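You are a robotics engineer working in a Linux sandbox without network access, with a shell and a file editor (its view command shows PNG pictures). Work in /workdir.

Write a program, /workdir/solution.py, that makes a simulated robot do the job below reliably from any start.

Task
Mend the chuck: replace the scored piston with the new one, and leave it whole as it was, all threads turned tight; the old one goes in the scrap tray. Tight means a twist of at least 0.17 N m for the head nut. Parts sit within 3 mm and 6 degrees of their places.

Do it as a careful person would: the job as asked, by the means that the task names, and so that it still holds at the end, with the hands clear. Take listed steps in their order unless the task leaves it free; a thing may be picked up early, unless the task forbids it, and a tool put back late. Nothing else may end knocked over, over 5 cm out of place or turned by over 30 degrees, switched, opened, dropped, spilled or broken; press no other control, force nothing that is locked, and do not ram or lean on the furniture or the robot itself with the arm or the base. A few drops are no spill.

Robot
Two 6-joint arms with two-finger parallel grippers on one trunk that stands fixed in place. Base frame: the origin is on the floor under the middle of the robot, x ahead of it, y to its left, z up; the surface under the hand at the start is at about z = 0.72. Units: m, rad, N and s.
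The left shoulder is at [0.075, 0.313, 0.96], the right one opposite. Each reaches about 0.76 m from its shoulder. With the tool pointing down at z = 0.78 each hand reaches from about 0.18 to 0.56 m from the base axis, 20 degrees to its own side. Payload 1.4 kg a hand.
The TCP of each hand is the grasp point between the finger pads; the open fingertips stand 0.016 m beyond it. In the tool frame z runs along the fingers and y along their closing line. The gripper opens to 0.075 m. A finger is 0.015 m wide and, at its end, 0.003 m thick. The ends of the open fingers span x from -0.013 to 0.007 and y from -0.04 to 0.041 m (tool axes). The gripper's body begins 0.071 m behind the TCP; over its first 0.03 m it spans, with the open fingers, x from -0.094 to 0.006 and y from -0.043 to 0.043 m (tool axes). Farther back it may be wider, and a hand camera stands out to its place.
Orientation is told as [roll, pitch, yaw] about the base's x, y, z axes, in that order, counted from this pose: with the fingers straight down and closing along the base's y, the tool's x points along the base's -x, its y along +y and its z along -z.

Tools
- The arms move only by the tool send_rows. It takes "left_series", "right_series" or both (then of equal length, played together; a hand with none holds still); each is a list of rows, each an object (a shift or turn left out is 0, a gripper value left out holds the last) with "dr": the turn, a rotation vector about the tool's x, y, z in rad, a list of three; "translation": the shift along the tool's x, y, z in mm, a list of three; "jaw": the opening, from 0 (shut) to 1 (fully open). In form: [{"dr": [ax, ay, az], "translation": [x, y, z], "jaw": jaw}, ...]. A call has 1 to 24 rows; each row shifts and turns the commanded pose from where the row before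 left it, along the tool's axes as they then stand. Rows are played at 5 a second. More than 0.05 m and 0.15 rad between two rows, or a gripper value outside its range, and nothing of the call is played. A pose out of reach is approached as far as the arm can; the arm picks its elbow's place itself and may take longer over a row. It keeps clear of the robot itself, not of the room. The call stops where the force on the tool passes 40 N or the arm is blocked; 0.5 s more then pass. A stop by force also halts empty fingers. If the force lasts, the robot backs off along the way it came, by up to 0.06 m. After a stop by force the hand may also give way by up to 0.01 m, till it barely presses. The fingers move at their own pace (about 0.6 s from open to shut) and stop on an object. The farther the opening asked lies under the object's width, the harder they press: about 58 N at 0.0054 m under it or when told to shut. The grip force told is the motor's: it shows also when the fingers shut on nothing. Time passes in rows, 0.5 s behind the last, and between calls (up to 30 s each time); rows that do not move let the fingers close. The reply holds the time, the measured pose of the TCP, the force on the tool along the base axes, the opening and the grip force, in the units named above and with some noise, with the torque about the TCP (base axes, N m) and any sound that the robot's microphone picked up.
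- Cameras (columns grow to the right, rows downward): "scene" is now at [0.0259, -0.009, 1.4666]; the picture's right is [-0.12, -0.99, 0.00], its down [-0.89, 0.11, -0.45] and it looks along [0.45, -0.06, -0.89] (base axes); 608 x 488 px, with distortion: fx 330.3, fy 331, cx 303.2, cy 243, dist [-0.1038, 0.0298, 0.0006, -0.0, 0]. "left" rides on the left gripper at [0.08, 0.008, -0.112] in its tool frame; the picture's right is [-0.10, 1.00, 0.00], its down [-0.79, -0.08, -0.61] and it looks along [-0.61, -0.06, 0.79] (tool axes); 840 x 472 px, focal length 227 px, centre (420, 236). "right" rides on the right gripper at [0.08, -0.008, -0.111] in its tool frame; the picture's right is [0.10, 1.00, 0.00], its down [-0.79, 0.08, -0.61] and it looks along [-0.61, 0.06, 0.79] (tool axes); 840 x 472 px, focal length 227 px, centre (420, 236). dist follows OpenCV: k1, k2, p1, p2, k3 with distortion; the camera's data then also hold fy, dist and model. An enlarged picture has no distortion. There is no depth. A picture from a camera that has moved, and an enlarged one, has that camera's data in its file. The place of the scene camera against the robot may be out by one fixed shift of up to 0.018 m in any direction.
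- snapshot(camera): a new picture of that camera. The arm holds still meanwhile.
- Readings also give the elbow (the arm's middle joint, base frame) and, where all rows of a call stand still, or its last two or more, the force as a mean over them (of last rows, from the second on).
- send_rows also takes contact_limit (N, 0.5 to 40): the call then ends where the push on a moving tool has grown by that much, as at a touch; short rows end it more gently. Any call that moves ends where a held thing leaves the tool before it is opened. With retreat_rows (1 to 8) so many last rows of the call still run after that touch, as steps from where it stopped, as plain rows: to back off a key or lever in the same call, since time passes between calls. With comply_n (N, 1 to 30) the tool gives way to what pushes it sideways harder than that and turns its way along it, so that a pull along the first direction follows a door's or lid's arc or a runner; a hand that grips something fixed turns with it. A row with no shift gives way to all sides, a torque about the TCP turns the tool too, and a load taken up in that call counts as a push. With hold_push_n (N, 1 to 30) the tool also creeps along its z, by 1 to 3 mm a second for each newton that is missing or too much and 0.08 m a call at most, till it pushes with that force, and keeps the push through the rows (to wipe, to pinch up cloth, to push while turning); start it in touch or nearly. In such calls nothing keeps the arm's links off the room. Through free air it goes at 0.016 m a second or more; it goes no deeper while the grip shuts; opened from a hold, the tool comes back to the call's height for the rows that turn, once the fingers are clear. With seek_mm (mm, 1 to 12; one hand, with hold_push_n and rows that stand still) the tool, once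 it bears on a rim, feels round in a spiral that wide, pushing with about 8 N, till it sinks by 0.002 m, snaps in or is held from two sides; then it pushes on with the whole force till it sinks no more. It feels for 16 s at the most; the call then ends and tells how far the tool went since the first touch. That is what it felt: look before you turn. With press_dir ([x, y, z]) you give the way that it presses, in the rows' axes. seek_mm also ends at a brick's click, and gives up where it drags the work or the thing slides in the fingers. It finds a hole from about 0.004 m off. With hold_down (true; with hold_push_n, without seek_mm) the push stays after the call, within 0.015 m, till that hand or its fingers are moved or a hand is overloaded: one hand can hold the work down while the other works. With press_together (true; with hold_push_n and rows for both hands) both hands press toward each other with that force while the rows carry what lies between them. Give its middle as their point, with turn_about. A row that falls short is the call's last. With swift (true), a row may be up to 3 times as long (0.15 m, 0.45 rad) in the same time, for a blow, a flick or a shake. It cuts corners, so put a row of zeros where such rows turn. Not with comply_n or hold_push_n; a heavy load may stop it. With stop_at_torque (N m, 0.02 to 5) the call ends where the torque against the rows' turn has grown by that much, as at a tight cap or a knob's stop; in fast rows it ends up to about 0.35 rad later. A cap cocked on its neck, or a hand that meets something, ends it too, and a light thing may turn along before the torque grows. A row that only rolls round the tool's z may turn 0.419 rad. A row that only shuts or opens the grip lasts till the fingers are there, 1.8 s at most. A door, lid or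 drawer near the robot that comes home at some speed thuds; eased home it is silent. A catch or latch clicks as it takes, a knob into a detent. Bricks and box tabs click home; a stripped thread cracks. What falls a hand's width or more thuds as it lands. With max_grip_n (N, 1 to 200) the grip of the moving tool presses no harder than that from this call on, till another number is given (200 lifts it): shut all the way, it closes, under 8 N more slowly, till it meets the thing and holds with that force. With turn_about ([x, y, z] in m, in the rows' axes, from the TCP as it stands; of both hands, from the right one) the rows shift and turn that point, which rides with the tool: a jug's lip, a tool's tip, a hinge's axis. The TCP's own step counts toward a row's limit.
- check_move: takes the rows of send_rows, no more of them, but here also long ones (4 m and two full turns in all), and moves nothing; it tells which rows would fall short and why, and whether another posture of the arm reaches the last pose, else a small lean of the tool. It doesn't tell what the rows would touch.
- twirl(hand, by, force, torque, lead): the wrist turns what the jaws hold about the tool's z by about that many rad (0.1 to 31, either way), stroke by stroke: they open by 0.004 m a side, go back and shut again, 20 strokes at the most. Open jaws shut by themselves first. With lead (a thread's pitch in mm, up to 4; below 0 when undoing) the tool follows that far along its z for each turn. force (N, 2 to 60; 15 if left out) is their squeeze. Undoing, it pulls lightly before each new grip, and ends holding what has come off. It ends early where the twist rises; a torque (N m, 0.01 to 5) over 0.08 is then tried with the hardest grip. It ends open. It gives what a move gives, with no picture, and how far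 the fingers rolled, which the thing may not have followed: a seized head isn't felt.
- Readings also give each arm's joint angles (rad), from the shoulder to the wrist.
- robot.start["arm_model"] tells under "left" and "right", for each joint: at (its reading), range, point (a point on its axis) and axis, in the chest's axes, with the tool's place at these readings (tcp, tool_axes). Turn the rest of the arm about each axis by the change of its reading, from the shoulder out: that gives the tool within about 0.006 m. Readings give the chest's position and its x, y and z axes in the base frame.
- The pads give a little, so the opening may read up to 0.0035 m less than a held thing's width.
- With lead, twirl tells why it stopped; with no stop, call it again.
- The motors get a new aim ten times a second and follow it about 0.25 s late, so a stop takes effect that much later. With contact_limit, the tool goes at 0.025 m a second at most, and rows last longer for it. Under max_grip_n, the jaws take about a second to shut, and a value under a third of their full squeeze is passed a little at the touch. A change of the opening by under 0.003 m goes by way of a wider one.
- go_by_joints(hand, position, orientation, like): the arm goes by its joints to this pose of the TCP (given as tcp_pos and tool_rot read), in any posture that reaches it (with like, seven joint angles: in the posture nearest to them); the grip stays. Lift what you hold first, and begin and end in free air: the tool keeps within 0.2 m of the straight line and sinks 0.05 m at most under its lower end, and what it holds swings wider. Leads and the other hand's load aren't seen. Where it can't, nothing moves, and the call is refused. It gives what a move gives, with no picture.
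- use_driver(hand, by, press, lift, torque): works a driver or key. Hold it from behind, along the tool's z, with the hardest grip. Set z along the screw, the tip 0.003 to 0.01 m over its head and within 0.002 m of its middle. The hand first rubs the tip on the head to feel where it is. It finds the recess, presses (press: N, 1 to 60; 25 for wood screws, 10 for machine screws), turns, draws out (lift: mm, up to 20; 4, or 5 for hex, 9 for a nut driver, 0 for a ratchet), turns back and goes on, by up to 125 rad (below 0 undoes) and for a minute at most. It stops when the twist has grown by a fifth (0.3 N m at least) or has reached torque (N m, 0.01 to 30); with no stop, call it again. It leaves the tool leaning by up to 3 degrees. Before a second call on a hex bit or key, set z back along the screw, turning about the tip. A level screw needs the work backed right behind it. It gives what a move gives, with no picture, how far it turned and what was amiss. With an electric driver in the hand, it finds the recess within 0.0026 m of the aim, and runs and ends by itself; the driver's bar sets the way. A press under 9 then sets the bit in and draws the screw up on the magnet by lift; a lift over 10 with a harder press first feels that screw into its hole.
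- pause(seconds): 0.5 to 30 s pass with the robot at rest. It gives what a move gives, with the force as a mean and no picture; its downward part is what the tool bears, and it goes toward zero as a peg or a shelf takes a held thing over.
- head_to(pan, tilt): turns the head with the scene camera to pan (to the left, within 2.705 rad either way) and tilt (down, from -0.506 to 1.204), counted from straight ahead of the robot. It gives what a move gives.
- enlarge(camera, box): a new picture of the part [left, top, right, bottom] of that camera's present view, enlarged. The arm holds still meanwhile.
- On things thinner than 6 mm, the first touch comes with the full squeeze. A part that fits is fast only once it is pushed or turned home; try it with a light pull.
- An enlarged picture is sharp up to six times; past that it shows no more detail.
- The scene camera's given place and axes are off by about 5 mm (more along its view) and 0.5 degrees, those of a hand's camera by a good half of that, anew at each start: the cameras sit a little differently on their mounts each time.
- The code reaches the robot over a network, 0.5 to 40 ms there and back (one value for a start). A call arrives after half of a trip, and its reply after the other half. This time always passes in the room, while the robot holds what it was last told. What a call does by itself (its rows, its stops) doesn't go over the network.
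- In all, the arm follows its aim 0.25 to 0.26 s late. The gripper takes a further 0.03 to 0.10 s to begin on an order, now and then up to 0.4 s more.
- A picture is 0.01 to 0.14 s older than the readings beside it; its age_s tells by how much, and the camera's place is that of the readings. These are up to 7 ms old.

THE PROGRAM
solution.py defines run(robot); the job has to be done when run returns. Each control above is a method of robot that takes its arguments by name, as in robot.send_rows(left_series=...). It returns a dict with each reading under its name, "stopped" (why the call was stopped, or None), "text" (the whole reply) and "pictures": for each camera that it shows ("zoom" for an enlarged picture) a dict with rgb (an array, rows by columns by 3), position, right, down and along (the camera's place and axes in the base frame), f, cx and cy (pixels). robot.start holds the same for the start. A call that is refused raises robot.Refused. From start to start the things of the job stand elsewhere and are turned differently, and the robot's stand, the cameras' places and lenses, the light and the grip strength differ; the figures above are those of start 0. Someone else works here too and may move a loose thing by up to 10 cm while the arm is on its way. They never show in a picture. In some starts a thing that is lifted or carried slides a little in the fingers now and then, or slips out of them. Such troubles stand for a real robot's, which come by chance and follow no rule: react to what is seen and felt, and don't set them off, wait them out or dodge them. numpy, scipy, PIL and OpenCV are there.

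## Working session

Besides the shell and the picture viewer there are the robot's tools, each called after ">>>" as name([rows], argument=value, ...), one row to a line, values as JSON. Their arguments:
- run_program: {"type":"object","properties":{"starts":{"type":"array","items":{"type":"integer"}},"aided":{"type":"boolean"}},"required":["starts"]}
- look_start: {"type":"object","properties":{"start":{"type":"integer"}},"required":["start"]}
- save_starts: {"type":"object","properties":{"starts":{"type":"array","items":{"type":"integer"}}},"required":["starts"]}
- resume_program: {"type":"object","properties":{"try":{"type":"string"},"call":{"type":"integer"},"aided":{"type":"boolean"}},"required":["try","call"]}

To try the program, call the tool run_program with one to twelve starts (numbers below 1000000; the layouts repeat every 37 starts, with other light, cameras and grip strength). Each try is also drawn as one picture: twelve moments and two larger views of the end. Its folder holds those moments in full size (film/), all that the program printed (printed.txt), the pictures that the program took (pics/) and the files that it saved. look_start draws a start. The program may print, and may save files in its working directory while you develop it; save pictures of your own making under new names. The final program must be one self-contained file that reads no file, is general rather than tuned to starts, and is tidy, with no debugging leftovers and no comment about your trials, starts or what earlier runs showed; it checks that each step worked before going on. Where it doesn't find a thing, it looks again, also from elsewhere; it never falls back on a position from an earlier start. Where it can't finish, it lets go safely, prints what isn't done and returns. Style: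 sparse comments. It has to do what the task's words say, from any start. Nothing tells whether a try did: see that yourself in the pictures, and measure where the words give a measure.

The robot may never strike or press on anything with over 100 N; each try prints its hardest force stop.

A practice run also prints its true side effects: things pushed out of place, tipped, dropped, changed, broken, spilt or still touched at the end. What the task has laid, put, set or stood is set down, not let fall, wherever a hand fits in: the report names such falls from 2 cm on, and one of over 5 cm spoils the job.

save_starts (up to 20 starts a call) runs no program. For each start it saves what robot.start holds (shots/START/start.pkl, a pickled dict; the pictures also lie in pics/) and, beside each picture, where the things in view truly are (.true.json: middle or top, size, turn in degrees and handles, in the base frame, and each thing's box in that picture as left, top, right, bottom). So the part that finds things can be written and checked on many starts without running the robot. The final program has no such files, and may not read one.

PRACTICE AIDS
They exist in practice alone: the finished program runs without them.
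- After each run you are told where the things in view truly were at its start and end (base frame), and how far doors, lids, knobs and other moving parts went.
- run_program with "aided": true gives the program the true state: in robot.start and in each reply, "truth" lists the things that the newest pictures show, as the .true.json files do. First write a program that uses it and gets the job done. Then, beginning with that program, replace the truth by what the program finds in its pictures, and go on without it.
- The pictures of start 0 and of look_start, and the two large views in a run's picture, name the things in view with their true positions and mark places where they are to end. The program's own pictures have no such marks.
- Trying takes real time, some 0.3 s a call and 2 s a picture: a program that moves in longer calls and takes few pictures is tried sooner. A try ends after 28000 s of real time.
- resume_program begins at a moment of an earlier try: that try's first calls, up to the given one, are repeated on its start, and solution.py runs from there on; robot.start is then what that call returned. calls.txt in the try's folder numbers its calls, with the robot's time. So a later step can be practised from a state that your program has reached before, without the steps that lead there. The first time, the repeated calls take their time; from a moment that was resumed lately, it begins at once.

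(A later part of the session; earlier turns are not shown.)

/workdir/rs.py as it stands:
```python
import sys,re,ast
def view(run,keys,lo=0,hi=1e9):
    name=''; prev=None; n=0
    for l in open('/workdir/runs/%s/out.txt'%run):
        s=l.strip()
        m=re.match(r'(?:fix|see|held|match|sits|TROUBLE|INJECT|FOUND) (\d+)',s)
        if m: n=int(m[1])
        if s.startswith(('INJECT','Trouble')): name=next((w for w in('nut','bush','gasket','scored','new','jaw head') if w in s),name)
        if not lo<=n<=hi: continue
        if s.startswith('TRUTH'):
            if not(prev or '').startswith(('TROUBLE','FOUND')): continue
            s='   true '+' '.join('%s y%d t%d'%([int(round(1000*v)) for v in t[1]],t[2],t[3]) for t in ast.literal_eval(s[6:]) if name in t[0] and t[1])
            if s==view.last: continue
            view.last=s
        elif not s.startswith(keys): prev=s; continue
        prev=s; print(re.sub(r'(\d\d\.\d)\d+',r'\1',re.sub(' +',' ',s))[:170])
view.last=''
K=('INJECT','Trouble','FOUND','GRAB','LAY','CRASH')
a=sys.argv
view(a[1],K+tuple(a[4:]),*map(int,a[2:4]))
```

```bash
cd /workdir; for s in 0 3 5 12; do echo "=== $s"; python3 rs.py 024_start$s 0 9999 INSPECT | cut -c1-130 | uniq; done
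```

```text
=== 0
INJECT 86 head nut [324.6 189.9 798.8]
Trouble: the head nut has slipped.
 true [295, 206, 729] y78 t180 [435, 133, 826] y-90 t0
INSPECT 104 1 [288. 204. 720.] 0.72 cpu 21
FOUND 104 head nut [289.3 211.3 725.8] 179.9
GRAB head nut cost 11.3 left 25.0 z axis [-0. -0. -1.] y axis [ 0.58 0.82 -0. ] lay 24
GRAB head nut cost 12.8 left 25.0 z axis [ 0. -0. -1.] y axis [ 0.52 0.85 -0. ] lay 24
LAY head nut 24 cpu 24
INSPECT 139 1 [380. 52. 720.] 0.70 cpu 28
FOUND 139 head nut [383.5 53.3 727.3] 179.9
 true [390, 50, 729] y77 t180 [435, 133, 826] y-90 t0
GRAB head nut cost 3.3 left 25.0 z axis [ 0.7 -0.2 -0.68] y axis [ 0.27 0.96 -0. ] lay 15
GRAB head nut cost 2.7 left 25.0 z axis [ 0.71 -0.19 -0.68] y axis [ 0.26 0.97 -0. ] lay 15
LAY head nut 13 cpu 30
INSPECT 175 1 [364. 28. 720.] 0.63 cpu 38
FOUND 175 head nut [365.4 29.8 733.6] 90.2
 true [371, 24, 733] y-59 t90 [435, 133, 826] y-90 t0
GRAB head nut cost 10.5 left 25.0 z axis [ 0. -0. -1.] y axis [-0.53 0.85 -0. ] lay 12
GRAB head nut cost 9.8 left 25.0 z axis [ 0. -0. -1.] y axis [-0.52 0.85 0. ] lay 12
LAY head nut 12 cpu 40
INSPECT 207 1 [376. 28. 720.] 0.60 cpu 51
FOUND 207 head nut [381.5 33.9 731.7] 90.0
 true [387, 28, 733] y-121 t90 [435, 133, 826] y-90 t0
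GRAB head nut cost 7.5 right 25.0 z axis [-0.35 0.2 -0.91] y axis [ 0.5 0.86 -0. ] lay 3
Trouble: the head nut does not lie as it seemed to.
 true [349, 87, 733] y2 t90 [435, 133, 826] y-90 t0
INSPECT 247 1 [340. 84. 720.] 0.60 cpu 64
FOUND 247 head nut [343.8 93.2 732.3] 89.5
GRAB head nut cost 0.9 left 25.0 z axis [-0.02 0.5 -0.87] y axis [1. 0.04 0. ] lay 1
GRAB head nut cost 0.7 left 25.0 z axis [-0.01 0.5 -0.87] y axis [1. 0.02 0. ] lay 1
LAY head nut 1 cpu 65
INSPECT 280 1 [376. 44. 720.] 0.72 cpu 69
INSPECT 290 1 [360. 76. 720.] 0.68 cpu 72
FOUND 290 head nut [382.1 52.7 728.2] 0.032325091745237094
 true [388, 47, 729] y35 t0 [435, 133, 826] y-90 t0
INJECT 352 head nut [554.2 308.0 791.8 ]
Trouble: the head nut has slipped.
 true [388, 47, 729] y35 t0 [578, 303, 729] y-111 t0
INSPECT 374 1 [572. 300. 720.] 0.72 cpu 79
INSPECT 385 1 [380. 20. 720.] 0.21 cpu 86
FOUND 385 head nut [574.8 309.3 727.7] 0.050615781318381264
INJECT 420 guide bush [349.5 89.9 789.0]
Trouble: the guide bush has slipped.
 true [522, 43, 733] y171 t90
INSPECT 441 1 [512. 44. 720.] 0.59 cpu 92
INSPECT 451 1 [388. 284. 720.] 0.14 cpu 99
INSPECT 463 1 [352. 292. 720.] 0.22 cpu 106
INSPECT 473 1 [384. 20. 720.] 0.13 cpu 112
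FOUND 473 guide bush [517.8 47.0 730.3] 90.0
GRAB guide bush cost 3.1 left 26.0 z axis [-0.08 -0.49 -0.87] y axis [-0.99 0.17 0. ] lay 1
GRAB guide bush cost 1.4 left 26.0 z axis [-0.09 -0.57 -0.82] y axis [-0.99 0.16 -0. ] lay 1
LAY guide bush 1 cpu 114
INSPECT 515 1 [444. 52. 720.] 0.67 cpu 120
INSPECT 526 1 [596. 152. 720.] 0.29 cpu 131
INSPECT 536 1 [392. 284. 720.] 0.17 cpu 139
INSPECT 548 1 [356. 292. 720.] 0.09 cpu 146
FOUND 548 guide bush [450.6 54.9 724.1] 0.03709086909626409
 true 
Trouble: the left arm stopped: out of reach.
LAY new piston 0 cpu 156
Trouble: the left arm stopped: out of reach.
LAY new piston 0 cpu 156
Trouble: the left arm stopped: out of reach.
LAY new piston 0 cpu 157
Trouble: the left arm stopped: out of reach.
LAY new piston 0 cpu 158
Trouble: the left arm stopped: out of reach.
LAY new piston 0 cpu 158
Trouble: the left arm stopped: out of reach.
LAY new piston 0 cpu 159
Trouble: the left arm stopped: out of reach.
LAY new piston 0 cpu 160
Trouble: the left arm stopped: out of reach.
=== 3
INJECT 84 head nut [414.4 277.4 802.4 ]
Trouble: the head nut has slipped.
 true [323, 266, 731] y78 t53 [485, 183, 826] y-90 t0
INSPECT 111 1 [316. 268. 720.] 0.70 cpu 23
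FOUND 111 head nut [321.1 274.1 730.9] 53.8
GRAB head nut cost 1.1 left 25.0 z axis [ 0.21 0.01 -0.98] y axis [-0.05 1. 0. ] lay 1
GRAB head nut cost 1.0 left 25.0 z axis [ 0.21 0.01 -0.98] y axis [-0.07 1. 0. ] lay 1
LAY head nut 1 cpu 24
INSPECT 149 1 [444. 340. 720.] 0.71 cpu 31
FOUND 149 head nut [448.2 344.2 728.9] 0.09037937972669048
 true [451, 335, 729] y-173 t0 [485, 183, 826] y-90 t0
INJECT 250 guide bush [405.9 124.3 785.4]
Trouble: the guide bush has slipped.
 true [414, 97, 727] y-144 t0
INSPECT 268 1 [408. 92. 720.] 0.66 cpu 40
INSPECT 280 1 [372. 100. 720.] 0.25 cpu 47
INSPECT 292 1 [324. 180. 720.] 0.14 cpu 55
INSPECT 304 1 [324. 132. 720.] 0.13 cpu 62
FOUND 304 guide bush [414. 104.4 724.7 ] 0.17057081045497016
INJECT 345 scored piston [602.3 99.3 803.4 ]
Trouble: the scored piston has slipped.
 true [567, 79, 732] y-72 t90
INSPECT 367 1 [572. 88. 720.] 0.64 cpu 70
INSPECT 377 1 [372. 88. 720.] 0.14 cpu 83
INSPECT 389 1 [324. 140. 720.] 0.05 cpu 93
INSPECT 401 1 [324. 188. 720.] 0.09 cpu 106
FOUND 401 scored piston [566.1 87.2 732.8] 90.0
 true 
GRAB scored piston cost 1.5 left 10.0 z axis [ 0.57 0.19 -0.8 ] y axis [-0.31 0.95 -0. ] lay 1
GRAB scored piston cost 1.1 left 10.0 z axis [ 0.57 0.19 -0.8 ] y axis [-0.32 0.95 -0. ] lay 1
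LAY scored piston 1 cpu 107
Trouble: something is in the way of the scored piston.
 true [517, 93, 756] y160 t10
LAY scored piston 1 cpu 109
INSPECT 448 1 [352. 44. 720.] 0.61 cpu 118
INSPECT 461 1 [372. 88. 720.] 0.34 cpu 131
INSPECT 471 1 [324. 176. 720.] 0.06 cpu 142
INSPECT 481 1 [324. 128. 720.] 0.09 cpu 153
FOUND 481 scored piston [353.4 49.5 742.0] 0.03391088994296498
 true [355, 41, 742] y165 t0
INJECT 522 new piston [610.4 357.0 779.9]
Trouble: the new piston has slipped.
 true [576, 355, 732] y-103 t90
INSPECT 560 1 [ 344. -272. 724.] 0.41 cpu 176
INSPECT 572 1 [372. 88. 720.] 0.31 cpu 189
INSPECT 584 1 [324. 136. 720.] 0.18 cpu 202
INSPECT 594 1 [324. 184. 720.] 0.15 cpu 214
INSPECT 604 9 [593.7 337.6 720. ] 0.66 cpu 245
FOUND 604 new piston [574.0 364.7 733.0] 90.0
GRAB new piston cost 0.7 left 10.0 z axis [ 0.71 -0.15 -0.68] y axis [0.21 0.98 0. ] lay 0
GRAB new piston cost 0.5 left 10.0 z axis [ 0.71 -0.16 -0.68] y axis [0.22 0.98 0. ] lay 0
LAY new piston 0 cpu 246
Trouble: the left arm stopped: stopped in row 9 (left hand): the arm was blocked; the commanded pose is now the measured one.
 true [500, 336, 842] y41 t3
LAY new piston 0 cpu 275
Trouble: the left arm stopped: stopped in row 14 (left hand): the arm was blocked; the commanded pose is now the measured one.
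 true [508, 332, 835] y40 t4
LAY new piston 0 cpu 300
Trouble: the left arm stopped: stopped in row 8 (left hand): the arm was blocked; the commanded pose is now the measured one.
 true [502, 340, 845] y41 t3
LAY new piston 0 cpu 322
Trouble: the left arm stopped: stopped in row 14 (left hand): the arm was blocked (forearm on something outside); the commanded po
 true [509, 335, 836] y41 t5
LAY new piston 0 cpu 346
Trouble: the left arm stopped: stopped in row 12 (left hand): the arm was blocked (forearm on something outside); the commanded po
 true [504, 330, 835] y40 t3
LAY new piston 0 cpu 370
Trouble: the left arm stopped: stopped in row 13 (left hand): the arm was blocked; the commanded pose is now the measured one.
 true [507, 336, 838] y41 t4
LAY new piston 0 cpu 396
Trouble: the left arm stopped: stopped in row 12 (left hand): the arm was blocked (forearm on something outside); the commanded po
 true [506, 333, 835] y40 t4
LAY new piston 0 cpu 421
Trouble: the left arm stopped: stopped in row 12 (left hand): the arm was blocked; the commanded pose is now the measured one.
 true [507, 337, 839] y41 t4
LAY new piston 0 cpu 443
Trouble: the left arm stopped: stopped in row 12 (left hand): the arm was blocked (forearm on something outside); the commanded po
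 true [507, 333, 836] y41 t4
LAY new piston 0 cpu 464
Trouble: the left arm stopped: stopped in row 12 (left hand): the arm was blocked (forearm on something outside); the commanded po
 true [503, 336, 841] y42 t3
=== 5
INJECT 94 head nut [448.7 113.7 797.9 ]
Trouble: the head nut has slipped.
 true [439, 116, 729] y-67 t180 [535, 183, 826] y-90 t0
INSPECT 116 1 [432. 112. 720.] 0.73 cpu 20
FOUND 116 head nut [437.0 116.9 727.2] 179.9
GRAB head nut cost 1.3 left 25.0 z axis [ 0.73 0.03 -0.68] y axis [-0.04 1. -0. ] lay 13
GRAB head nut cost 2.5 left 25.0 z axis [ 0.73 -0.05 -0.68] y axis [0.07 1. 0. ] lay 15
LAY head nut 13 cpu 22
INSPECT 151 1 [432. 348. 720.] 0.43 cpu 35
INSPECT 161 2 [477.5 324.6 720. ] 0.61 cpu 41
FOUND 161 head nut [434.4 353.4 730.6] 89.9
 true [434, 351, 733] y-31 t90 [535, 183, 826] y-90 t0
GRAB head nut cost 5.7 left 25.0 z axis [-0.26 -0.43 -0.87] y axis [-0.86 0.52 -0. ] lay 1
GRAB head nut cost 5.1 left 25.0 z axis [-0.26 -0.43 -0.87] y axis [-0.86 0.52 -0. ] lay 1
LAY head nut 1 cpu 43
INSPECT 202 1 [444. 336. 720.] 0.71 cpu 49
Trouble: the left arm stopped: out of reach.
 true [447, 341, 729] y-26 t0 [535, 183, 826] y-90 t0
INSPECT 220 1 [444. 336. 720.] 0.70 cpu 54
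Trouble: the left arm stopped: out of reach.
INSPECT 238 1 [444. 336. 720.] 0.71 cpu 58
FOUND 238 head nut [447.4 344.5 728.2] 0.07994137019491807
INJECT 347 guide bush [427.3 171.6 784.3]
Trouble: the guide bush has slipped.
 true [493, 138, 727] y-131 t180
INSPECT 365 1 [492. 136. 720.] 0.66 cpu 69
INSPECT 378 1 [428. -4. 720.] 0.16 cpu 76
INSPECT 389 1 [388. 84. 720.] 0.15 cpu 82
INSPECT 401 1 [508. 328. 720.] 0.09 cpu 89
FOUND 401 guide bush [494.2 139.8 723.6] 179.8
 true 
GRAB guide bush cost 4.2 left 26.0 z axis [ 0.71 0.17 -0.68] y axis [-0.23 0.97 -0. ] lay 15
GRAB guide bush cost 1.4 left 26.0 z axis [ 0.73 -0.02 -0.68] y axis [0.04 1. 0.01] lay 13
LAY guide bush 13 cpu 90
INSPECT 440 1 [404. 328. 720.] 0.63 cpu 101
Trouble: the left arm stopped: out of reach.
INSPECT 466 1 [404. 328. 720.] 0.63 cpu 107
INSPECT 479 1 [428. -4. 720.] 0.20 cpu 114
INSPECT 490 1 [388. 80. 720.] 0.14 cpu 121
Trouble: the left arm stopped: out of reach.
INSPECT 508 1 [404. 328. 720.] 0.63 cpu 125
INSPECT 521 1 [428. -4. 720.] 0.11 cpu 132
INSPECT 532 1 [388. 84. 720.] 0.15 cpu 140
Trouble: the left arm stopped: out of reach.
INJECT 577 scored piston [427.7 203.9 783.7]
Trouble: the scored piston has slipped.
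 true [452, 199, 747] y-85 t0
INSPECT 599 1 [404. 328. 720.] 0.21 cpu 159
INSPECT 612 1 [428. -4. 720.] 0.11 cpu 170
INSPECT 623 1 [388. 84. 720.] 0.11 cpu 181
INSPECT 635 1 [472. 208. 720.] 0.57 cpu 186
FOUND 635 scored piston [451.2 202.5 747.5] 0.13502845629696336
INJECT 667 new piston [455.5 165.7 784.1]
Trouble: the new piston has slipped.
 true [477, 133, 732] y40 t90
INSPECT 694 1 [404. 328. 720.] 0.28 cpu 208
INSPECT 708 1 [460. 148. 720.] 0.70 cpu 214
INSPECT 717 1 [428. -4. 720.] 0.25 cpu 224
INSPECT 728 1 [388. 84. 720.] 0.00 cpu 234
FOUND 728 new piston [476.2 136.0 731.8] 90.1
GRAB new piston cost 10.9 left 10.0 z axis [-0. 0. -1.] y axis [ 0.78 0.63 -0. ] lay 12
GRAB new piston cost 10.6 left 10.0 z axis [-0. -0. -1.] y axis [ 0.77 0.63 -0. ] lay 12
LAY new piston 12 cpu 237
INSPECT 765 1 [508. 88. 720.] 0.68 cpu 250
INSPECT 778 1 [404. 328. 720.] 0.28 cpu 263
INSPECT 789 1 [428. -4. 720.] 0.13 cpu 273
INSPECT 800 1 [388. 84. 720.] 0.13 cpu 284
FOUND 800 new piston [511.7 86.5 732.3] 90.2
 true [512, 83, 732] y-30 t90
GRAB new piston cost 1.3 left 10.0 z axis [ 0.37 0.63 -0.68] y axis [-0.86 0.51 -0. ] lay 0
GRAB new piston cost 0.5 left 10.0 z axis [ 0.37 0.63 -0.68] y axis [-0.87 0.5 -0. ] lay 0
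LAY new piston 0 cpu 285
INSPECT 866 1 [404. 328. 720.] 0.31 cpu 315
INSPECT 881 1 [500. 16. 720.] 0.70 cpu 320
INSPECT 892 1 [428. -4. 720.] 0.14 cpu 329
INSPECT 903 1 [388. 88. 720.] 0.14 cpu 339
FOUND 903 new piston [501.0 19.4 742.5] 0.23023553859601717
 true [502, 18, 742] y127 t0
=== 12
INJECT 98 head nut [405.4 165.2 803.6]
Trouble: the head nut has slipped.
 true [363, 149, 733] y-71 t90 [485, 83, 826] y-90 t0
INSPECT 125 1 [356. 148. 720.] 0.66 cpu 22
INSPECT 139 1 [372. 116. 720.] 0.30 cpu 29
FOUND 139 head nut [360.2 152.4 731.4] 89.6
GRAB head nut cost 10.7 left 25.0 z axis [ 0.2 0.07 -0.98] y axis [-0.33 0.94 -0. ] lay 12
GRAB head nut cost 10.3 left 25.0 z axis [ 0.2 0.07 -0.98] y axis [-0.33 0.94 0. ] lay 12
LAY head nut 12 cpu 31
INSPECT 177 1 [388. 52. 720.] 0.67 cpu 43
FOUND 177 head nut [392.5 57.0 732.9] 89.9
 true [395, 53, 732] y-180 t90 [485, 83, 826] y-90 t0
GRAB head nut cost 4.3 right 25.0 z axis [-0. 0.73 -0.68] y axis [-1. -0.01 0. ] lay 1
Trouble: the head nut does not lie as it seemed to.
 true [455, -38, 731] y-162 t53 [485, 83, 826] y-90 t0
INSPECT 221 1 [448. -40. 720.] 0.62 cpu 48
INSPECT 233 1 [420. -16. 720.] 0.40 cpu 54
FOUND 233 head nut [451.3 -35.8 729.9] 53.6
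GRAB head nut cost 1.2 left 25.0 z axis [ 0.2 -0.06 -0.98] y axis [0.29 0.96 0. ] lay 1
GRAB head nut cost 1.0 left 25.0 z axis [ 0.2 -0.06 -0.98] y axis [ 0.27 0.96 -0. ] lay 1
LAY head nut 1 cpu 55
INSPECT 271 1 [364. 28. 720.] 0.72 cpu 62
INSPECT 283 1 [348. 60. 720.] 0.73 cpu 70
FOUND 283 head nut [369.4 37.5 728.7] 0.5815784366829605
 true [372, 34, 729] y51 t0 [485, 83, 826] y-90 t0
INJECT 347 head nut [378.9 135.7 801.8]
Trouble: the head nut has slipped.
 true [372, 34, 729] y51 t0 [423, 107, 729] y-99 t180
INSPECT 369 1 [416. 104. 720.] 0.72 cpu 77
FOUND 369 head nut [419.9 110.5 728.9 ] 179.9
GRAB head nut cost 1.4 left 25.0 z axis [ 0.73 0.04 -0.68] y axis [-0.06 1. -0. ] lay 13
GRAB head nut cost 2.5 left 25.0 z axis [ 0.72 0.12 -0.68] y axis [-0.16 0.99 -0. ] lay 15
LAY head nut 13 cpu 79
Trouble: something is in the way of the head nut.
 true [372, 34, 729] y51 t0 [455, -2, 747] y117 t97
LAY head nut 13 cpu 83
INSPECT 428 12 [555.5 216.3 720. ] 0.55 cpu 110
FOUND 428 head nut [561.7 227.6 730.3] 54.0
 true [372, 34, 729] y51 t0 [565, 227, 733] y0 t90
GRAB head nut cost 4.6 left 25.0 z axis [ 0.24 -0.25 -0.94] y axis [-0.1 0.96 -0.28] lay 3
GRAB head nut cost 5.1 left 25.0 z axis [ 0.31 -0.15 -0.94] y axis [-0.44 0.85 -0.28] lay 3
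LAY head nut 12 cpu 117
INSPECT 471 11 [553.7 222.4 720. ] 0.65 cpu 136
FOUND 471 head nut [540.3 227.1 734.0] 89.8
 true [372, 34, 729] y51 t0 [542, 224, 733] y61 t90
GRAB head nut cost 10.5 left 25.0 z axis [ 0.18 -0.1 -0.98] y axis [0.47 0.88 0. ] lay 12
GRAB head nut cost 10.3 left 25.0 z axis [ 0.18 -0.1 -0.98] y axis [0.49 0.87 0. ] lay 12
LAY head nut 12 cpu 139
INSPECT 517 12 [555.3 216.3 720. ] 0.60 cpu 171
FOUND 517 head nut [560.9 231.3 731.2] 89.9
 true [372, 34, 729] y51 t0 [562, 228, 733] y180 t90
GRAB head nut cost 1.4 left 25.0 z axis [-0. -0.5 -0.87] y axis [-1. 0. 0.] lay 1
GRAB head nut cost 1.7 left 25.0 z axis [-0.01 -0.5 -0.87] y axis [-1. 0.01 0. ] lay 1
LAY head nut 1 cpu 172
INSPECT 561 1 [528. 260. 720.] 0.72 cpu 177
FOUND 561 head nut [541.0 265.3 728.2] 0.0587218623960345
 true [372, 34, 729] y51 t0 [542, 261, 729] y134 t0
INJECT 596 guide bush [377.8 268.0 784.3]
Trouble: the guide bush has slipped.
 true [394, 269, 755] y-55 t12
INSPECT 616 1 [412. 236. 720.] 0.16 cpu 188
INSPECT 630 1 [448. 244. 720.] 0.26 cpu 195
INSPECT 644 1 [484. 236. 720.] 0.21 cpu 204
INSPECT 658 1 [376. 244. 720.] 0.00 cpu 211
INSPECT 670 13 [404.7 275.6 720. ] 0.69 cpu 260
FOUND 670 guide bush [391.5 272.2 752.6] 10.7
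GRAB guide bush cost 0.2 left 26.0 z axis [-0. -0. -1.] y axis [0.08 1. 0. ] lay 0
GRAB guide bush cost 0.0 left 26.0 z axis [-0. -0. -1.] y axis [0.03 1. 0. ] lay 0
LAY guide bush 0 cpu 261
INSPECT 708 1 [384. 340. 720.] 0.67 cpu 266
INSPECT 720 1 [432. 236. 720.] 0.20 cpu 273
INSPECT 734 1 [396. 244. 720.] 0.10 cpu 280
INSPECT 748 1 [468. 244. 720.] 0.22 cpu 288
FOUND 748 guide bush [385.7 343.4 725.0] 0.062012654617554674
 true 
INJECT 811 new piston [416.1 199.6 785.0]
Trouble: the new piston has slipped.
 true [400, 149, 732] y97 t90
INSPECT 836 1 [412. 152. 720.] 0.69 cpu 300
INSPECT 848 1 [424. 236. 720.] 0.21 cpu 311
INSPECT 863 1 [472. 236. 720.] 0.24 cpu 322
INSPECT 875 1 [376. 236. 720.] 0.25 cpu 332
FOUND 875 new piston [397.2 152.7 732.0] 90.1
GRAB new piston cost 0.7 left 10.0 z axis [ 0.73 0.09 -0.68] y axis [-0.12 0.99 0. ] lay 0
Trouble: the new piston does not lie as it seemed to.
INSPECT 896 1 [412. 152. 720.] 0.69 cpu 338
INSPECT 908 1 [432. 236. 720.] 0.27 cpu 350
INSPECT 920 1 [480. 240. 720.] 0.28 cpu 361
INSPECT 934 1 [384. 236. 720.] 0.20 cpu 372
FOUND 934 new piston [396.6 152.5 733.1] 89.9
GRAB new piston cost 0.7 left 10.0 z axis [ 0.73 0.09 -0.68] y axis [-0.13 0.99 0. ] lay 0
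Trouble: the new piston does not lie as it seemed to.
INSPECT 955 1 [412. 152. 720.] 0.69 cpu 378
INSPECT 967 1 [428. 236. 720.] 0.26 cpu 389
INSPECT 981 1 [476. 236. 720.] 0.00 cpu 400
INSPECT 995 1 [380. 236. 720.] 0.18 cpu 411
FOUND 995 new piston [397.3 153.0 732.3] 90.0
GRAB new piston cost 0.7 left 10.0 z axis [ 0.73 0.08 -0.68] y axis [-0.12 0.99 -0. ] lay 0
Trouble: the new piston does not lie as it seemed to.
```

```bash
cd /workdir && for s in 1 9 18 22 25 31 34 36; do echo "=== $s"; python3 rs.py 024_start$s 0 9999 INSPECT | awk '!/^INSPECT/ || $(NF-2)>0.4' | sed 's/ y axis.*lay/ lay/; s/\[4[38]5, [0-9]*, 82[68]\] y-*[0-9]* t0//; s/ cpu.*//' | grep -v "^LAY\|^ true *$" | cut -c1-110 | awk '/^GRAB/{g=$0;next} {if(g)print g; g=""; print}' | uniq -c | cut -c6- | head -48; done
```

```text
=== 1
 1 INJECT 178 head nut [ 429.3 -205.3 800.0]
 1 Trouble: the head nut has slipped.
 1  true [397, -227, 729] y-38 t180 [472, -143, 826] y-135 t0
 1 INSPECT 226 5 [ 433.5 -188.2 720. ] 0.68
 1 FOUND 226 head nut [ 394.3 -227.5 727.9] 179.9
 1 GRAB head nut cost 3.3 right 25.0 z axis [-0.41 -0.01 -0.91] lay 15
 1 INSPECT 263 1 [ 300. -168. 720.] 0.65
 1 FOUND 280 head nut [ 305.6 -166.1 731.1] 54.0
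 1  true [309, -166, 731] y-158 t56 [472, -143, 826] y-135 t0
 1 GRAB head nut cost 0.5 right 25.0 z axis [ 0. -0. -1.] lay 1
 1 INSPECT 312 1 [ 324. -168. 720.] 0.71
 1 FOUND 337 head nut [ 335.6 -167.8 729.8] 0.09656499133856915
 1  true [339, -167, 729] y-148 t0 [472, -143, 826] y-135 t0
 1 INJECT 465 guide bush [ 597.8 -145.3 785.5]
 1 Trouble: the guide bush has slipped.
 1  true [652, -78, 727] y29 t180
 1 INSPECT 523 13 [ 598.0 -125.9 720. ] 0.65
 1 FOUND 523 guide bush [651.3 -78.2 722. ] 0.10284330332119432
 1 INJECT 559 scored piston [ 448.0 -211.1 805.5]
 1 Trouble: the scored piston has slipped.
 1  true [444, -219, 732] y-35 t90
 1 INSPECT 582 1 [ 448. -204. 720.] 0.62
 1 FOUND 601 scored piston [ 440.1 -220.2 733.5] 89.9
 1 GRAB scored piston cost 8.6 right 23.9 z axis [ 0.35 0.49 -0.8 ] lay 3
 1 INSPECT 637 1 [ 268. -160. 720.] 0.61
 1 FOUND 669 scored piston [ 272.3 -156.5 742.0] 0.055222993488995814
 1 INJECT 703 new piston [ 620.6 -123.7 806.0]
 1 Trouble: the new piston has slipped.
 1  true [966, -161, 10] y135 t105
 2 Trouble: the right arm stopped: out of reach.
 1 Trouble: the right hand gets no view of its work.
=== 9
 1 INJECT 87 head nut [427.3 12.9 794.2]
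 1 Trouble: the head nut has slipped.
 1  true [523, -2, 733] y-78 t0 
 1 INSPECT 108 1 [532. -4. 724.] 0.53
 1 INSPECT 120 1 [500. -20. 724.] 0.52
 1 FOUND 139 head nut [522.8 -6.48 732.8] 2.2134720846211398
 1 INJECT 245 guide bush [375.0 184.2 797.6]
 1 Trouble: the guide bush has slipped.
 1  true [375, 189, 727] y-93 t0
 1 INSPECT 263 1 [368. 180. 720.] 0.66
 1 FOUND 299 guide bush [375.4 186.7 723.9] 0.22607299950870186
 1 INJECT 335 scored piston [423.3 248.3 784.3]
 1 Trouble: the scored piston has slipped.
 1  true [420, 164, 732] y172 t90
 1 INSPECT 353 1 [416. 160. 720.] 0.66
 1 INSPECT 363 1 [404. 220. 720.] 0.47
 1 FOUND 385 scored piston [419.2 161.2 732.6] 89.9
 1 GRAB scored piston cost 0.6 left 10.0 z axis [ 0.06 0.4 -0.91] lay 1
 1 INSPECT 425 1 [396. 120. 720.] 0.63
 1 FOUND 459 scored piston [396.8 122.7 742.5] 0.06142309962135175
 1 INJECT 492 new piston [408.1 154.8 801.3]
 1 Trouble: the new piston has slipped.
 1  true [375, 158, 732] y-86 t90
 1 INSPECT 515 1 [376. 148. 720.] 0.69
 1 FOUND 547 new piston [373.7 153.9 733.3] 89.9
 1 GRAB new piston cost 0.5 left 10.0 z axis [ 0.73 0.05 -0.68] lay 0
 1 INSPECT 587 1 [384. 116. 720.] 0.72
 1 FOUND 621 new piston [386.8 120.4 743.8] 0.10042289175164777
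 1  true [388, 123, 742] y85 t0
=== 18
 1 INJECT 84 head nut [414.9 297.1 810.2]
 1 Trouble: the head nut has slipped.
 1  true [123, 304, 13] y-127 t90 
 2 Trouble: the head nut is not in sight.
 1 Trouble: the left arm stopped: stopped in row 12 (left hand): the force on the tool passed its limit at 40 N (
 1 Trouble: something is in the way of the left hand.
 1  true [123, 304, 13] y-127 t90 [485, 183, 827] y139 t0
 1 Trouble: something is in the way of the left hand.
 1  true [123, 304, 13] y-127 t90 
 2 Trouble: something is in the way of the left hand.
 1  true [123, 304, 13] y-127 t90 
 1 Trouble: something is in the way of the left hand.
 1  true [123, 304, 13] y-127 t90 [485, 183, 829] y102 t0
 1 Trouble: the jaw head has slipped.
 1  true [485, 228, 808] y-89 t0
 1 FOUND 527 jaw head [486.9 225.4 807.7] 0.0
 1 Trouble: something is in the way of the left hand.
 1  true [485, 228, 810] y-90 t4
 1 Trouble: the left arm stopped: stopped in row 6 (left hand): the force on the tool passed its limit at 40 N (t
 1 Trouble: something is in the way of the left hand.
 1  true [485, 228, 808] y-90 t0
 4 Trouble: something is in the way of the left hand.
 1  true [485, 228, 813] y-90 t4
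 1 Trouble: the left arm stopped: stopped in row 15 (left hand): the force on the tool passed its limit at 40 N (
 1  true [485, 228, 808] y-89 t0
 1 Trouble: the left arm stopped: stopped in row 7 (left hand): the force on the tool passed its limit at 42 N (t
 1  true [485, 227, 808] y-89 t0
 1 Trouble: the left arm stopped: stopped in row 8 (left hand): the force on the tool passed its limit at 40 N (t
 1  true [485, 228, 808] y-89 t1
 1 Trouble: the left hand cannot hold the scored piston there.
 1  true [485, 228, 788] y-91 t0
 3 Trouble: the left hand cannot hold the scored piston there.
 1 Trouble: there is no free place for the new piston.
 1  true [444, -94, 760] y167 t1
 1 Trouble: there is no free place for the new piston.
 1  true [445, -93, 761] y168 t1
 1 Trouble: there is no free place for the new piston.
 1  true [444, -94, 760] y168 t1
 1 Trouble: there is no free place for the new piston.
 1  true [444, -94, 760] y169 t1
 1 INJECT 678 new piston [ 462.1 -143.5 787.9]
 1 Trouble: the new piston has slipped.
 1  true [516, -140, 732] y95 t90
=== 22
 1 INJECT 88 head nut [366.7 352.9 792.1]
 1 Trouble: the head nut has slipped.
 1  true [432, 326, 729] y-50 t0 
 1 INSPECT 119 4 [401.9 322.4 720. ] 0.71
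 1 FOUND 119 head nut [429.9 324.7 730.3] 0.056161238156491246
 1 INJECT 183 head nut [354.7 155.4 805.7]
 1 Trouble: the head nut has slipped.
 1  true [432, 326, 729] y-50 t0 [251, -448, 731] y90 t90
 3 Trouble: the head nut is not in sight.
 1 INJECT 596 guide bush [357.7 169.0 796.6 ]
 1 Trouble: the guide bush has slipped.
 1  true [316, 164, 727] y-73 t180
 1 INSPECT 621 1 [312. 156. 720.] 0.67
 1 FOUND 652 guide bush [312.7 160.4 723.2 ] 179.7
 1 GRAB guide bush cost 10.4 left 26.0 z axis [ 0.01 0.02 -1. ] lay 24
 1 INSPECT 689 1 [364. 352. 720.] 0.65
 1 FOUND 725 guide bush [368.7 361.8 719.8] 0.3258178904954618
 1 GRAB guide bush cost 0.6 left 26.0 z axis [ 0. 0. -1.] lay 0
 1 INSPECT 758 1 [368. 352. 720.] 0.65
 1 FOUND 794 guide bush [369.3 359.9 720.5] 0.20271502521511497
 1 GRAB guide bush cost 0.6 left 26.0 z axis [ 0. -0.01 -1. ] lay 0
 1 INSPECT 831 1 [364. 352. 720.] 0.64
 1 FOUND 866 guide bush [368.9 359.9 720.6] 0.19408314259015877
 1 GRAB guide bush cost 0.6 left 26.0 z axis [-0. -0. -1.] lay 0
 1 INSPECT 901 1 [364. 356. 720.] 0.64
 1 FOUND 937 guide bush [368.5 360.5 720.6] 0.1775626220710162
 1 GRAB guide bush cost 0.5 left 26.0 z axis [ 0. 0. -1.] lay 0
 1 INSPECT 973 1 [364. 356. 720.] 0.65
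 1 FOUND 1005 guide bush [368.3 362.2 719.6] 0.3549828838845572
 1 GRAB guide bush cost 0.6 left 26.0 z axis [-0. 0. -1.] lay 0
 1 Trouble: the guide bush does not come to stand.
 1  true [370, 361, 747] y-77 t180
 1 INSPECT 1042 1 [364. 352. 720.] 0.65
 1 FOUND 1072 guide bush [370.0 360.3 720.5] 0.18936555935758712
 1 GRAB guide bush cost 0.6 left 26.0 z axis [ 0. -0.01 -1. ] lay 0
 1 INSPECT 1104 1 [368. 352. 720.] 0.65
 1 FOUND 1140 guide bush [370.9 360.4 720.5] 0.1803299997217272
 1 GRAB guide bush cost 0.6 left 26.0 z axis [-0. -0. -1.] lay 0
 1 INSPECT 1177 1 [368. 352. 720.] 0.65
 1 FOUND 1211 guide bush [370.8 362.1 719.5] 0.3238668068708774
 1 GRAB guide bush cost 0.7 left 26.0 z axis [ 0. -0.01 -1. ] lay 0
 1 INSPECT 1248 1 [364. 352. 720.] 0.65
 1 FOUND 1284 guide bush [368.7 360.5 720.6] 0.17439162994206142
 1 GRAB guide bush cost 0.6 left 26.0 z axis [ 0. -0. -1.] lay 0
 1 INSPECT 1320 1 [364. 356. 720.] 0.65
 1 FOUND 1352 guide bush [367.9 363.2 719.8] 0.31951793286618185
 1 GRAB guide bush cost 0.7 left 26.0 z axis [ 0. -0.01 -1. ] lay 0
 1 INSPECT 1388 1 [364. 352. 720.] 0.65
=== 25
 1 INJECT 91 head nut [385.6 109.7 806.7]
 1 Trouble: the head nut has slipped.
 1  true [381, 54, 733] y36 t90 
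 1 INSPECT 109 1 [376. 52. 720.] 0.61
 1 FOUND 109 head nut [378.2 59.1 734.3] 89.9
 1 GRAB head nut cost 0.1 right 25.0 z axis [-0.29 0.4 -0.87] lay 1
 1 INSPECT 170 1 [412. -44. 720.] 0.71
 1 FOUND 170 head nut [419.3 -37.1 729.4] 0.08925230201007943
 1  true [421, -41, 729] y-169 t0 
 1 INJECT 268 guide bush [373.3 88.6 792.4]
 1 Trouble: the guide bush has slipped.
 1  true [410, 62, 727] y-172 t180
 1 INSPECT 288 1 [404. 64. 720.] 0.67
 1 FOUND 318 guide bush [410.4 64.5 722.7] 179.9
 1 GRAB guide bush cost 2.2 left 26.0 z axis [ 0.73 0.01 -0.68] lay 13
 1 INSPECT 358 1 [344. 60. 720.] 0.61
 1 FOUND 388 guide bush [346.7 59.9 729.3] 89.9
 1 GRAB guide bush cost 0.0 left 26.0 z axis [-0.25 -0.43 -0.87] lay 1
 1 INSPECT 422 1 [352. 48. 720.] 0.67
 1 FOUND 454 guide bush [355.5 55.0 724.6 ] 0.22234759389272266
 1 INJECT 491 scored piston [395.5 76.3 786.5]
 1 Trouble: the scored piston has slipped.
 1  true [424, 51, 742] y-104 t0
 1 INSPECT 514 1 [420. 56. 720.] 0.57
 1 FOUND 547 scored piston [423.3 55.4 741.9 ] 0.10081871115426634
 1 INJECT 583 new piston [409.6 204.4 807.0]
 1 Trouble: the new piston has slipped.
 1  true [424, 201, 742] y39 t0
 1 INSPECT 606 1 [444. 232. 720.] 0.62
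 1 INSPECT 616 1 [396. 236. 720.] 0.64
 1 INSPECT 628 1 [416. 192. 720.] 0.69
 1 FOUND 639 new piston [421.8 204.7 743.3] 0.10532059529404529
=== 31
 1 INJECT 88 head nut [348.3 175.7 804.2]
 1 Trouble: the head nut has slipped.
 1  true [139, 663, 13] y-56 t90 
 3 Trouble: the head nut is not in sight.
 1 INJECT 610 guide bush [339.8 102.4 786.6]
 1 Trouble: the guide bush has slipped.
 1  true [383, 82, 727] y78 t180
 1 INSPECT 628 1 [384. 76. 720.] 0.65
 1 FOUND 662 guide bush [390.2 86.0 723.9] 179.8
 1 GRAB guide bush cost 5.8 left 26.0 z axis [ 0.73 -0.05 -0.68] lay 15
 1 INSPECT 702 1 [412. 8. 720.] 0.59
 1 FOUND 736 guide bush [416.3 13.2 729.0] 90.0
 1 GRAB guide bush cost 0.8 left 26.0 z axis [-0.29 -0.49 -0.82] lay 1
 1 INSPECT 772 1 [400. 20. 720.] 0.67
 1 FOUND 804 guide bush [404.0 22.3 724.7] 0.2201723142161859
 1 INJECT 839 scored piston [350.6 314.9 802.3]
 1 Trouble: the scored piston has slipped.
 1  true [272, 387, 732] y127 t90
 1 INSPECT 859 1 [284. 392. 720.] 0.63
 1 FOUND 896 scored piston [278.5 393.1 733.3] 90.0
 1 GRAB scored piston cost 11.4 left 23.9 z axis [ 0. -0. -1.] lay 12
 1 INSPECT 930 1 [304. 408. 720.] 0.62
 1 FOUND 963 scored piston [301.0 410.4 732.5] 89.9
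 1 GRAB scored piston cost 0.5 left 10.0 z axis [ 0.37 0.63 -0.68] lay 0
 1 INSPECT 997 1 [304. 392. 720.] 0.60
 1 FOUND 1029 scored piston [303.4 396.5 741.9] 0.027094042898999946
 1 INJECT 1108 new piston [331.9 133.9 808.8]
 1 Trouble: the new piston has slipped.
 1  true [357, 99, 742] y163 t0
 1 INSPECT 1128 1 [360. 96. 720.] 0.68
 1 FOUND 1162 new piston [362.4 103.0 742.9] 0.08180543868209574
=== 34
 1 INJECT 88 head nut [370.0 123.5 782.3 ]
 1 Trouble: the head nut has slipped.
 1  true [380, 111, 733] y-78 t90 
 1 INSPECT 106 1 [368. 108. 720.] 0.64
 1 FOUND 106 head nut [372.1 116.9 733.6] 89.9
 1 GRAB head nut cost 0.6 left 25.0 z axis [ 0.78 0.15 -0.6 ] lay 0
 1 INSPECT 145 1 [412. 92. 720.] 0.71
 1 FOUND 145 head nut [416.1 102.4 727.6] 0.04515237696983992
 1  true [423, 98, 729] y128 t0 
 1 INJECT 202 head nut [373.8 209.7 808.7]
 1 Trouble: the head nut has slipped.
 1  true [423, 98, 729] y128 t0 [295, 401, 729] y173 t180
 1 INSPECT 221 1 [288. 400. 720.] 0.70
 1 INSPECT 232 1 [416. 68. 720.] 0.49
 1 FOUND 232 head nut [287.0 407.9 727.7] 179.9
 1 GRAB head nut cost 2.0 left 25.0 z axis [-0.5 -0.03 -0.87] lay 13
 1 INSPECT 271 1 [372. 432. 720.] 0.57
 1 INSPECT 291 1 [388. 464. 720.] 0.44
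 1 FOUND 302 head nut [369.5 439.7 731.9] 89.9
 1  true [423, 98, 729] y128 t0 [377, 432, 733] y120 t90
 1 GRAB head nut cost 7.0 left 25.0 z axis [-0.36 -0.18 -0.91] lay 3
 1 Trouble: something is in the way of the left hand.
 1 GRAB head nut cost 6.9 left 25.0 z axis [-0.36 -0.18 -0.91] lay 3
 1 Trouble: the left arm stopped: stopped in row 14 (left hand): the arm was blocked; the commanded pose is now t
 1 GRAB head nut cost 6.9 left 25.0 z axis [-0.36 -0.18 -0.91] lay 3
 1 Trouble: the left arm stopped: stopped in row 13 (left hand): the arm was blocked; the commanded pose is now t
 1 INJECT 367 guide bush [363.4 132.3 793.7]
 1 Trouble: the guide bush has slipped.
 1  true [385, 109, 727] y41 t0
 1 INSPECT 385 1 [376. 108. 720.] 0.66
 1 FOUND 415 guide bush [377.8 112.7 723.9] 0.08160173970063433
 1 INJECT 520 new piston [369.6 180.6 786.6 ]
 1 Trouble: the new piston has slipped.
 1  true [414, 152, 732] y68 t90
 1 INSPECT 538 1 [400. 152. 720.] 0.70
 1 FOUND 573 new piston [407.3 158.3 732.2] 90.3
 1 GRAB new piston cost 10.1 left 23.9 z axis [-0.26 0.44 -0.86] lay 3
 1 INSPECT 607 1 [408. 36. 720.] 0.68
 1 FOUND 638 new piston [411.2 44.0 742.9] 0.18713218038815396
 1  true [419, 39, 742] y91 t0
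=== 36
 1 INJECT 87 head nut [386.8 294.0 803.4]
 1 Trouble: the head nut has slipped.
 1  true [411, 327, 733] y25 t90 
 1 INSPECT 105 1 [408. 316. 720.] 0.65
 1 FOUND 117 head nut [413.0 325.1 733.5] 90.1
 1 GRAB head nut cost 0.0 left 25.0 z axis [ 0.21 -0.45 -0.87] lay 1
 1 INSPECT 153 1 [396. 416. 720.] 0.71
 1 INSPECT 163 1 [412. 448. 720.] 0.64
 1 FOUND 163 head nut [397.8 424. 729.6] 0.11809484468063706
 1  true [395, 427, 729] y-35 t0 
 1 INJECT 226 head nut [612.8 358.7 794.4]
 1 Trouble: the head nut has slipped.
 1  true [395, 427, 729] y-35 t0 [665, 310, 729] y-159 t180
 1 INSPECT 243 1 [664. 300. 720.] 0.71
 1 FOUND 253 head nut [668.4 305.4 728.5] 179.8
 1 GRAB head nut cost 3.1 left 25.0 z axis [ 0.7 -0.21 -0.68] lay 15
 1 INSPECT 303 13 [574.1 306. 720. ] 0.45
 1 FOUND 406 head nut [576.6 333.1 726.3] 90.1
 1  true [395, 427, 729] y-35 t0 [572, 334, 733] y180 t90
 1 GRAB head nut cost 1.0 left 25.0 z axis [ 0. 0.5 -0.87] lay 1
 1 Trouble: the head nut lies where no hand gets hold of it.
 1 INSPECT 436 13 [574.2 305.8 720. ] 0.53
 1 FOUND 436 head nut [571.6 328.9 729.4] 90.0
 1 GRAB head nut cost 3.5 left 25.0 z axis [ 0.02 -0.6 -0.8 ] lay 3
 1 INSPECT 485 1 [388. 388. 720.] 0.44
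 1 INSPECT 497 14 [560.2 309.7 720. ] 0.72
 1 FOUND 497 head nut [561.8 335.4 730.3] 0.0698107058413202
 1  true [395, 427, 729] y-35 t0 [559, 341, 729] y76 t0
 1 INJECT 533 guide bush [397.5 169.4 790.9]
 1 Trouble: the guide bush has slipped.
 1  true [402, 223, 727] y-5 t180
 1 INSPECT 553 1 [400. 216. 720.] 0.65
 1 FOUND 573 guide bush [404.6 217.5 723.9] 179.7
 1 GRAB guide bush cost 3.2 left 26.0 z axis [ 0.73 0.04 -0.68] lay 15
 1 INSPECT 613 1 [396. 96. 720.] 0.60
 1 FOUND 645 guide bush [397.5 96.9 729.1] 90.0
 1 GRAB guide bush cost 1.2 left 26.0 z axis [-0.01 -0.57 -0.82] lay 1
 1 INSPECT 680 1 [384. 96. 720.] 0.67
 1 FOUND 710 guide bush [387.1 103.3 724.7] 0.2135237480634606
 1 INJECT 810 new piston [400.8 194.8 805.6 ]
 1 Trouble: the new piston has slipped.
 1  true [439, 134, 732] y33 t90
 1 INSPECT 828 1 [432. 128. 720.] 0.68
 1 FOUND 848 new piston [438.9 129.6 733.2] 89.9
 1 GRAB new piston cost 3.4 right 10.0 z axis [-0.04 0.58 -0.81] lay 1
 1 INSPECT 881 1 [428. -60. 720.] 0.69
 1 FOUND 901 new piston [429.5 -55.2 742.8] 0.15272589938727554
 1  true [430, -50, 742] y146 t0
```

```bash
cd /workdir && grep -v "weigh\|match\|TRUTH\|travel" runs/024_start18/out.txt | awk '/^  fix/{ if($2>60 && $2<420) print; next} /Trouble|INSPECT|BLOCK|unsett|#/' | head -70 | cut -c1-170
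```

```text
   # 85 send_rows 149.2 ['heard: thud']
Trouble: the head nut has slipped.
  fix 91 0.73 830 [ 0.41 -0.16  0.12 -0.12  0.07 -0.04]
  fix 97 0.75 675 [-0.23  0.07  0.29  0.02 -0.18  0.03]
  fix 101 0.76 814 [-0.38 -0.22  0.28 -0.06 -0.08 -0.03]
  fix 104 0.73 832 [ 0.09  0.12  0.01 -0.02 -0.07  0.05]
INSPECT 105 3 [486.94 239.41 817.  ] 0.32 cpu 32
  fix 107 0.71 844 [-0.58 -0.07 -0.16 -0.01 -0.13  0.  ]
  fix 111 0.76 646 [-0.31 -0.53  0.08 -0.    0.   -0.04]
  fix 114 0.72 833 [-0.04 -0.05 -0.32 -0.06  0.11 -0.07]
INSPECT 115 5 [448.83 286.14 720.  ] 0.00 cpu 52
  fix 117 0.80 359 [-0.14 -0.53 -0.33 -0.06 -0.18 -0.11]
  fix 121 0.75 899 [-0.41 -0.4   0.26  0.1  -0.02 -0.04]
  fix 124 0.76 809 [-0.04  0.23 -0.1   0.01  0.04  0.02]
INSPECT 125 1 [487.02 183.41 817.  ] 0.00 cpu 57
  fix 127 0.75 590 [-0.23 -0.05  0.5  -0.02  0.01  0.04]
  fix 133 0.75 196 [-0.29 -0.34  0.16  0.12 -0.09 -0.03]
  fix 136 0.72 890 [-0.05  0.12 -0.19 -0.09  0.08  0.04]
INSPECT 137 9 [535.11 300.89 720.  ] 0.00 cpu 87
  fix 139 0.72 583 [ 0.01  0.35 -0.67 -0.02 -0.08  0.05]
  fix 145 0.73 899 [-0.55  0.08  0.08  0.12 -0.1  -0.08]
  fix 148 0.75 813 [-0.14  0.05  0.28  0.04  0.08 -0.07]
INSPECT 149 3 [448. 192. 720.] 0.29 cpu 102
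  fix 151 0.71 588 [-0.53  0.05  0.03 -0.01  0.15 -0.03]
  fix 155 0.78 501 [-0.38 -0.16 -0.06  0.06 -0.06 -0.1 ]
  fix 158 0.78 448 [ 0.19  0.27  0.1  -0.02 -0.01  0.01]
INSPECT 159 10 [560. 206. 720.] 0.00 cpu 137
  fix 162 0.69 776 [-2.62 -0.25 -0.32 -0.01  0.13 -0.18]
  fix 167 0.66 241 [-1.78 -0.21  0.3   0.2  -0.04  0.09]
  fix 171 0.78 206 [ 0.49 -0.21  0.79  0.05 -0.04  0.01]
INSPECT 172 7 [604. 296. 720.] 0.31 cpu 169
  fix 177 0.73 627 [-0.66 -1.11 -0.37  0.01  0.03 -0.2 ]
  fix 182 0.75 493 [ 0.23  0.16 -0.25  0.1   0.19  0.13]
  fix 186 0.80 182 [ 0.24 -0.02  0.95  0.28 -0.29  0.06]
INSPECT 187 3 [606.67 192.   720.  ] 0.35 cpu 183
  fix 193 0.72 890 [ 0.84 -0.39 -0.96  0.26 -0.05  0.05]
INSPECT 196 4 [ 462. -102.  720.] 0.24 cpu 199
Trouble: the head nut is not in sight.
  fix 199 0.73 825 [ 0.37  0.2  -0.22  0.06  0.04 -0.04]
  fix 205 0.75 675 [ 0.07  0.1   0.04  0.02 -0.01 -0.04]
  fix 209 0.75 812 [-0.19  0.14  0.1   0.03 -0.02  0.07]
  fix 212 0.73 831 [-0.23  0.11  0.01 -0.07 -0.   -0.03]
INSPECT 213 3 [486.94 239.41 817.  ] 0.32 cpu 213
  fix 215 0.71 849 [-0.32  0.06 -0.21  0.04 -0.05 -0.01]
  fix 221 0.76 650 [-0.19 -0.03  0.13  0.07  0.   -0.04]
  fix 224 0.72 836 [ 0.02  0.13 -0.29 -0.09  0.06 -0.02]
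INSPECT 225 5 [448.83 286.14 720.  ] 0.34 cpu 232
  fix 227 0.80 359 [ 0.22 -0.16 -0.73 -0.12 -0.19  0.04]
  fix 231 0.74 900 [ 0.   -0.09  0.58 -0.11  0.01  0.03]
  fix 234 0.76 809 [-0.24  0.27 -0.07 -0.06  0.06 -0.13]
INSPECT 235 1 [487.02 183.41 817.  ] 0.00 cpu 237
  fix 237 0.75 601 [ 0.26  0.1   0.28  0.1  -0.02  0.01]
  fix 241 0.75 197 [ 0.12 -0.4   0.08  0.28 -0.13  0.09]
  fix 244 0.72 884 [ 0.06 -0.15 -0.37 -0.04 -0.01 -0.02]
INSPECT 245 9 [535.11 300.89 720.  ] 0.34 cpu 269
  fix 247 0.72 573 [-0.14 -0.58 -0.78 -0.03 -0.15  0.04]
  fix 253 0.73 897 [-0.11  0.54  0.17 -0.06 -0.12 -0.  ]
  fix 256 0.75 816 [-0.34  0.36  0.42 -0.04  0.04 -0.05]
INSPECT 257 3 [448. 192. 720.] 0.28 cpu 283
  fix 259 0.70 603 [ 0.46  0.22 -0.03 -0.    0.12  0.  ]
  fix 265 0.77 496 [ 0.31  0.06  0.07 -0.07 -0.   -0.12]
  fix 268 0.78 447 [ 0.21  0.32  0.13 -0.04 -0.01  0.07]
INSPECT 269 10 [560. 206. 720.] 0.28 cpu 316
  fix 272 0.69 774 [-1.07 -0.07 -0.27  0.08  0.15 -0.1 ]
  fix 277 0.65 247 [-1.25 -0.4  -0.26  0.27  0.11 -0.  ]
  fix 281 0.78 190 [ 0.52 -1.25  0.3   0.14  0.02 -0.09]
INSPECT 282 7 [604. 296. 720.] 0.34 cpu 350
  fix 286 0.73 625 [-0.66 -0.27 -0.46  0.1  -0.05 -0.06]
  fix 291 0.74 505 [ 0.13 -0.02 -0.31  0.01  0.13  0.06]
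  fix 294 0.80 183 [ 0.12  0.1   0.86  0.2  -0.27  0.11]
```

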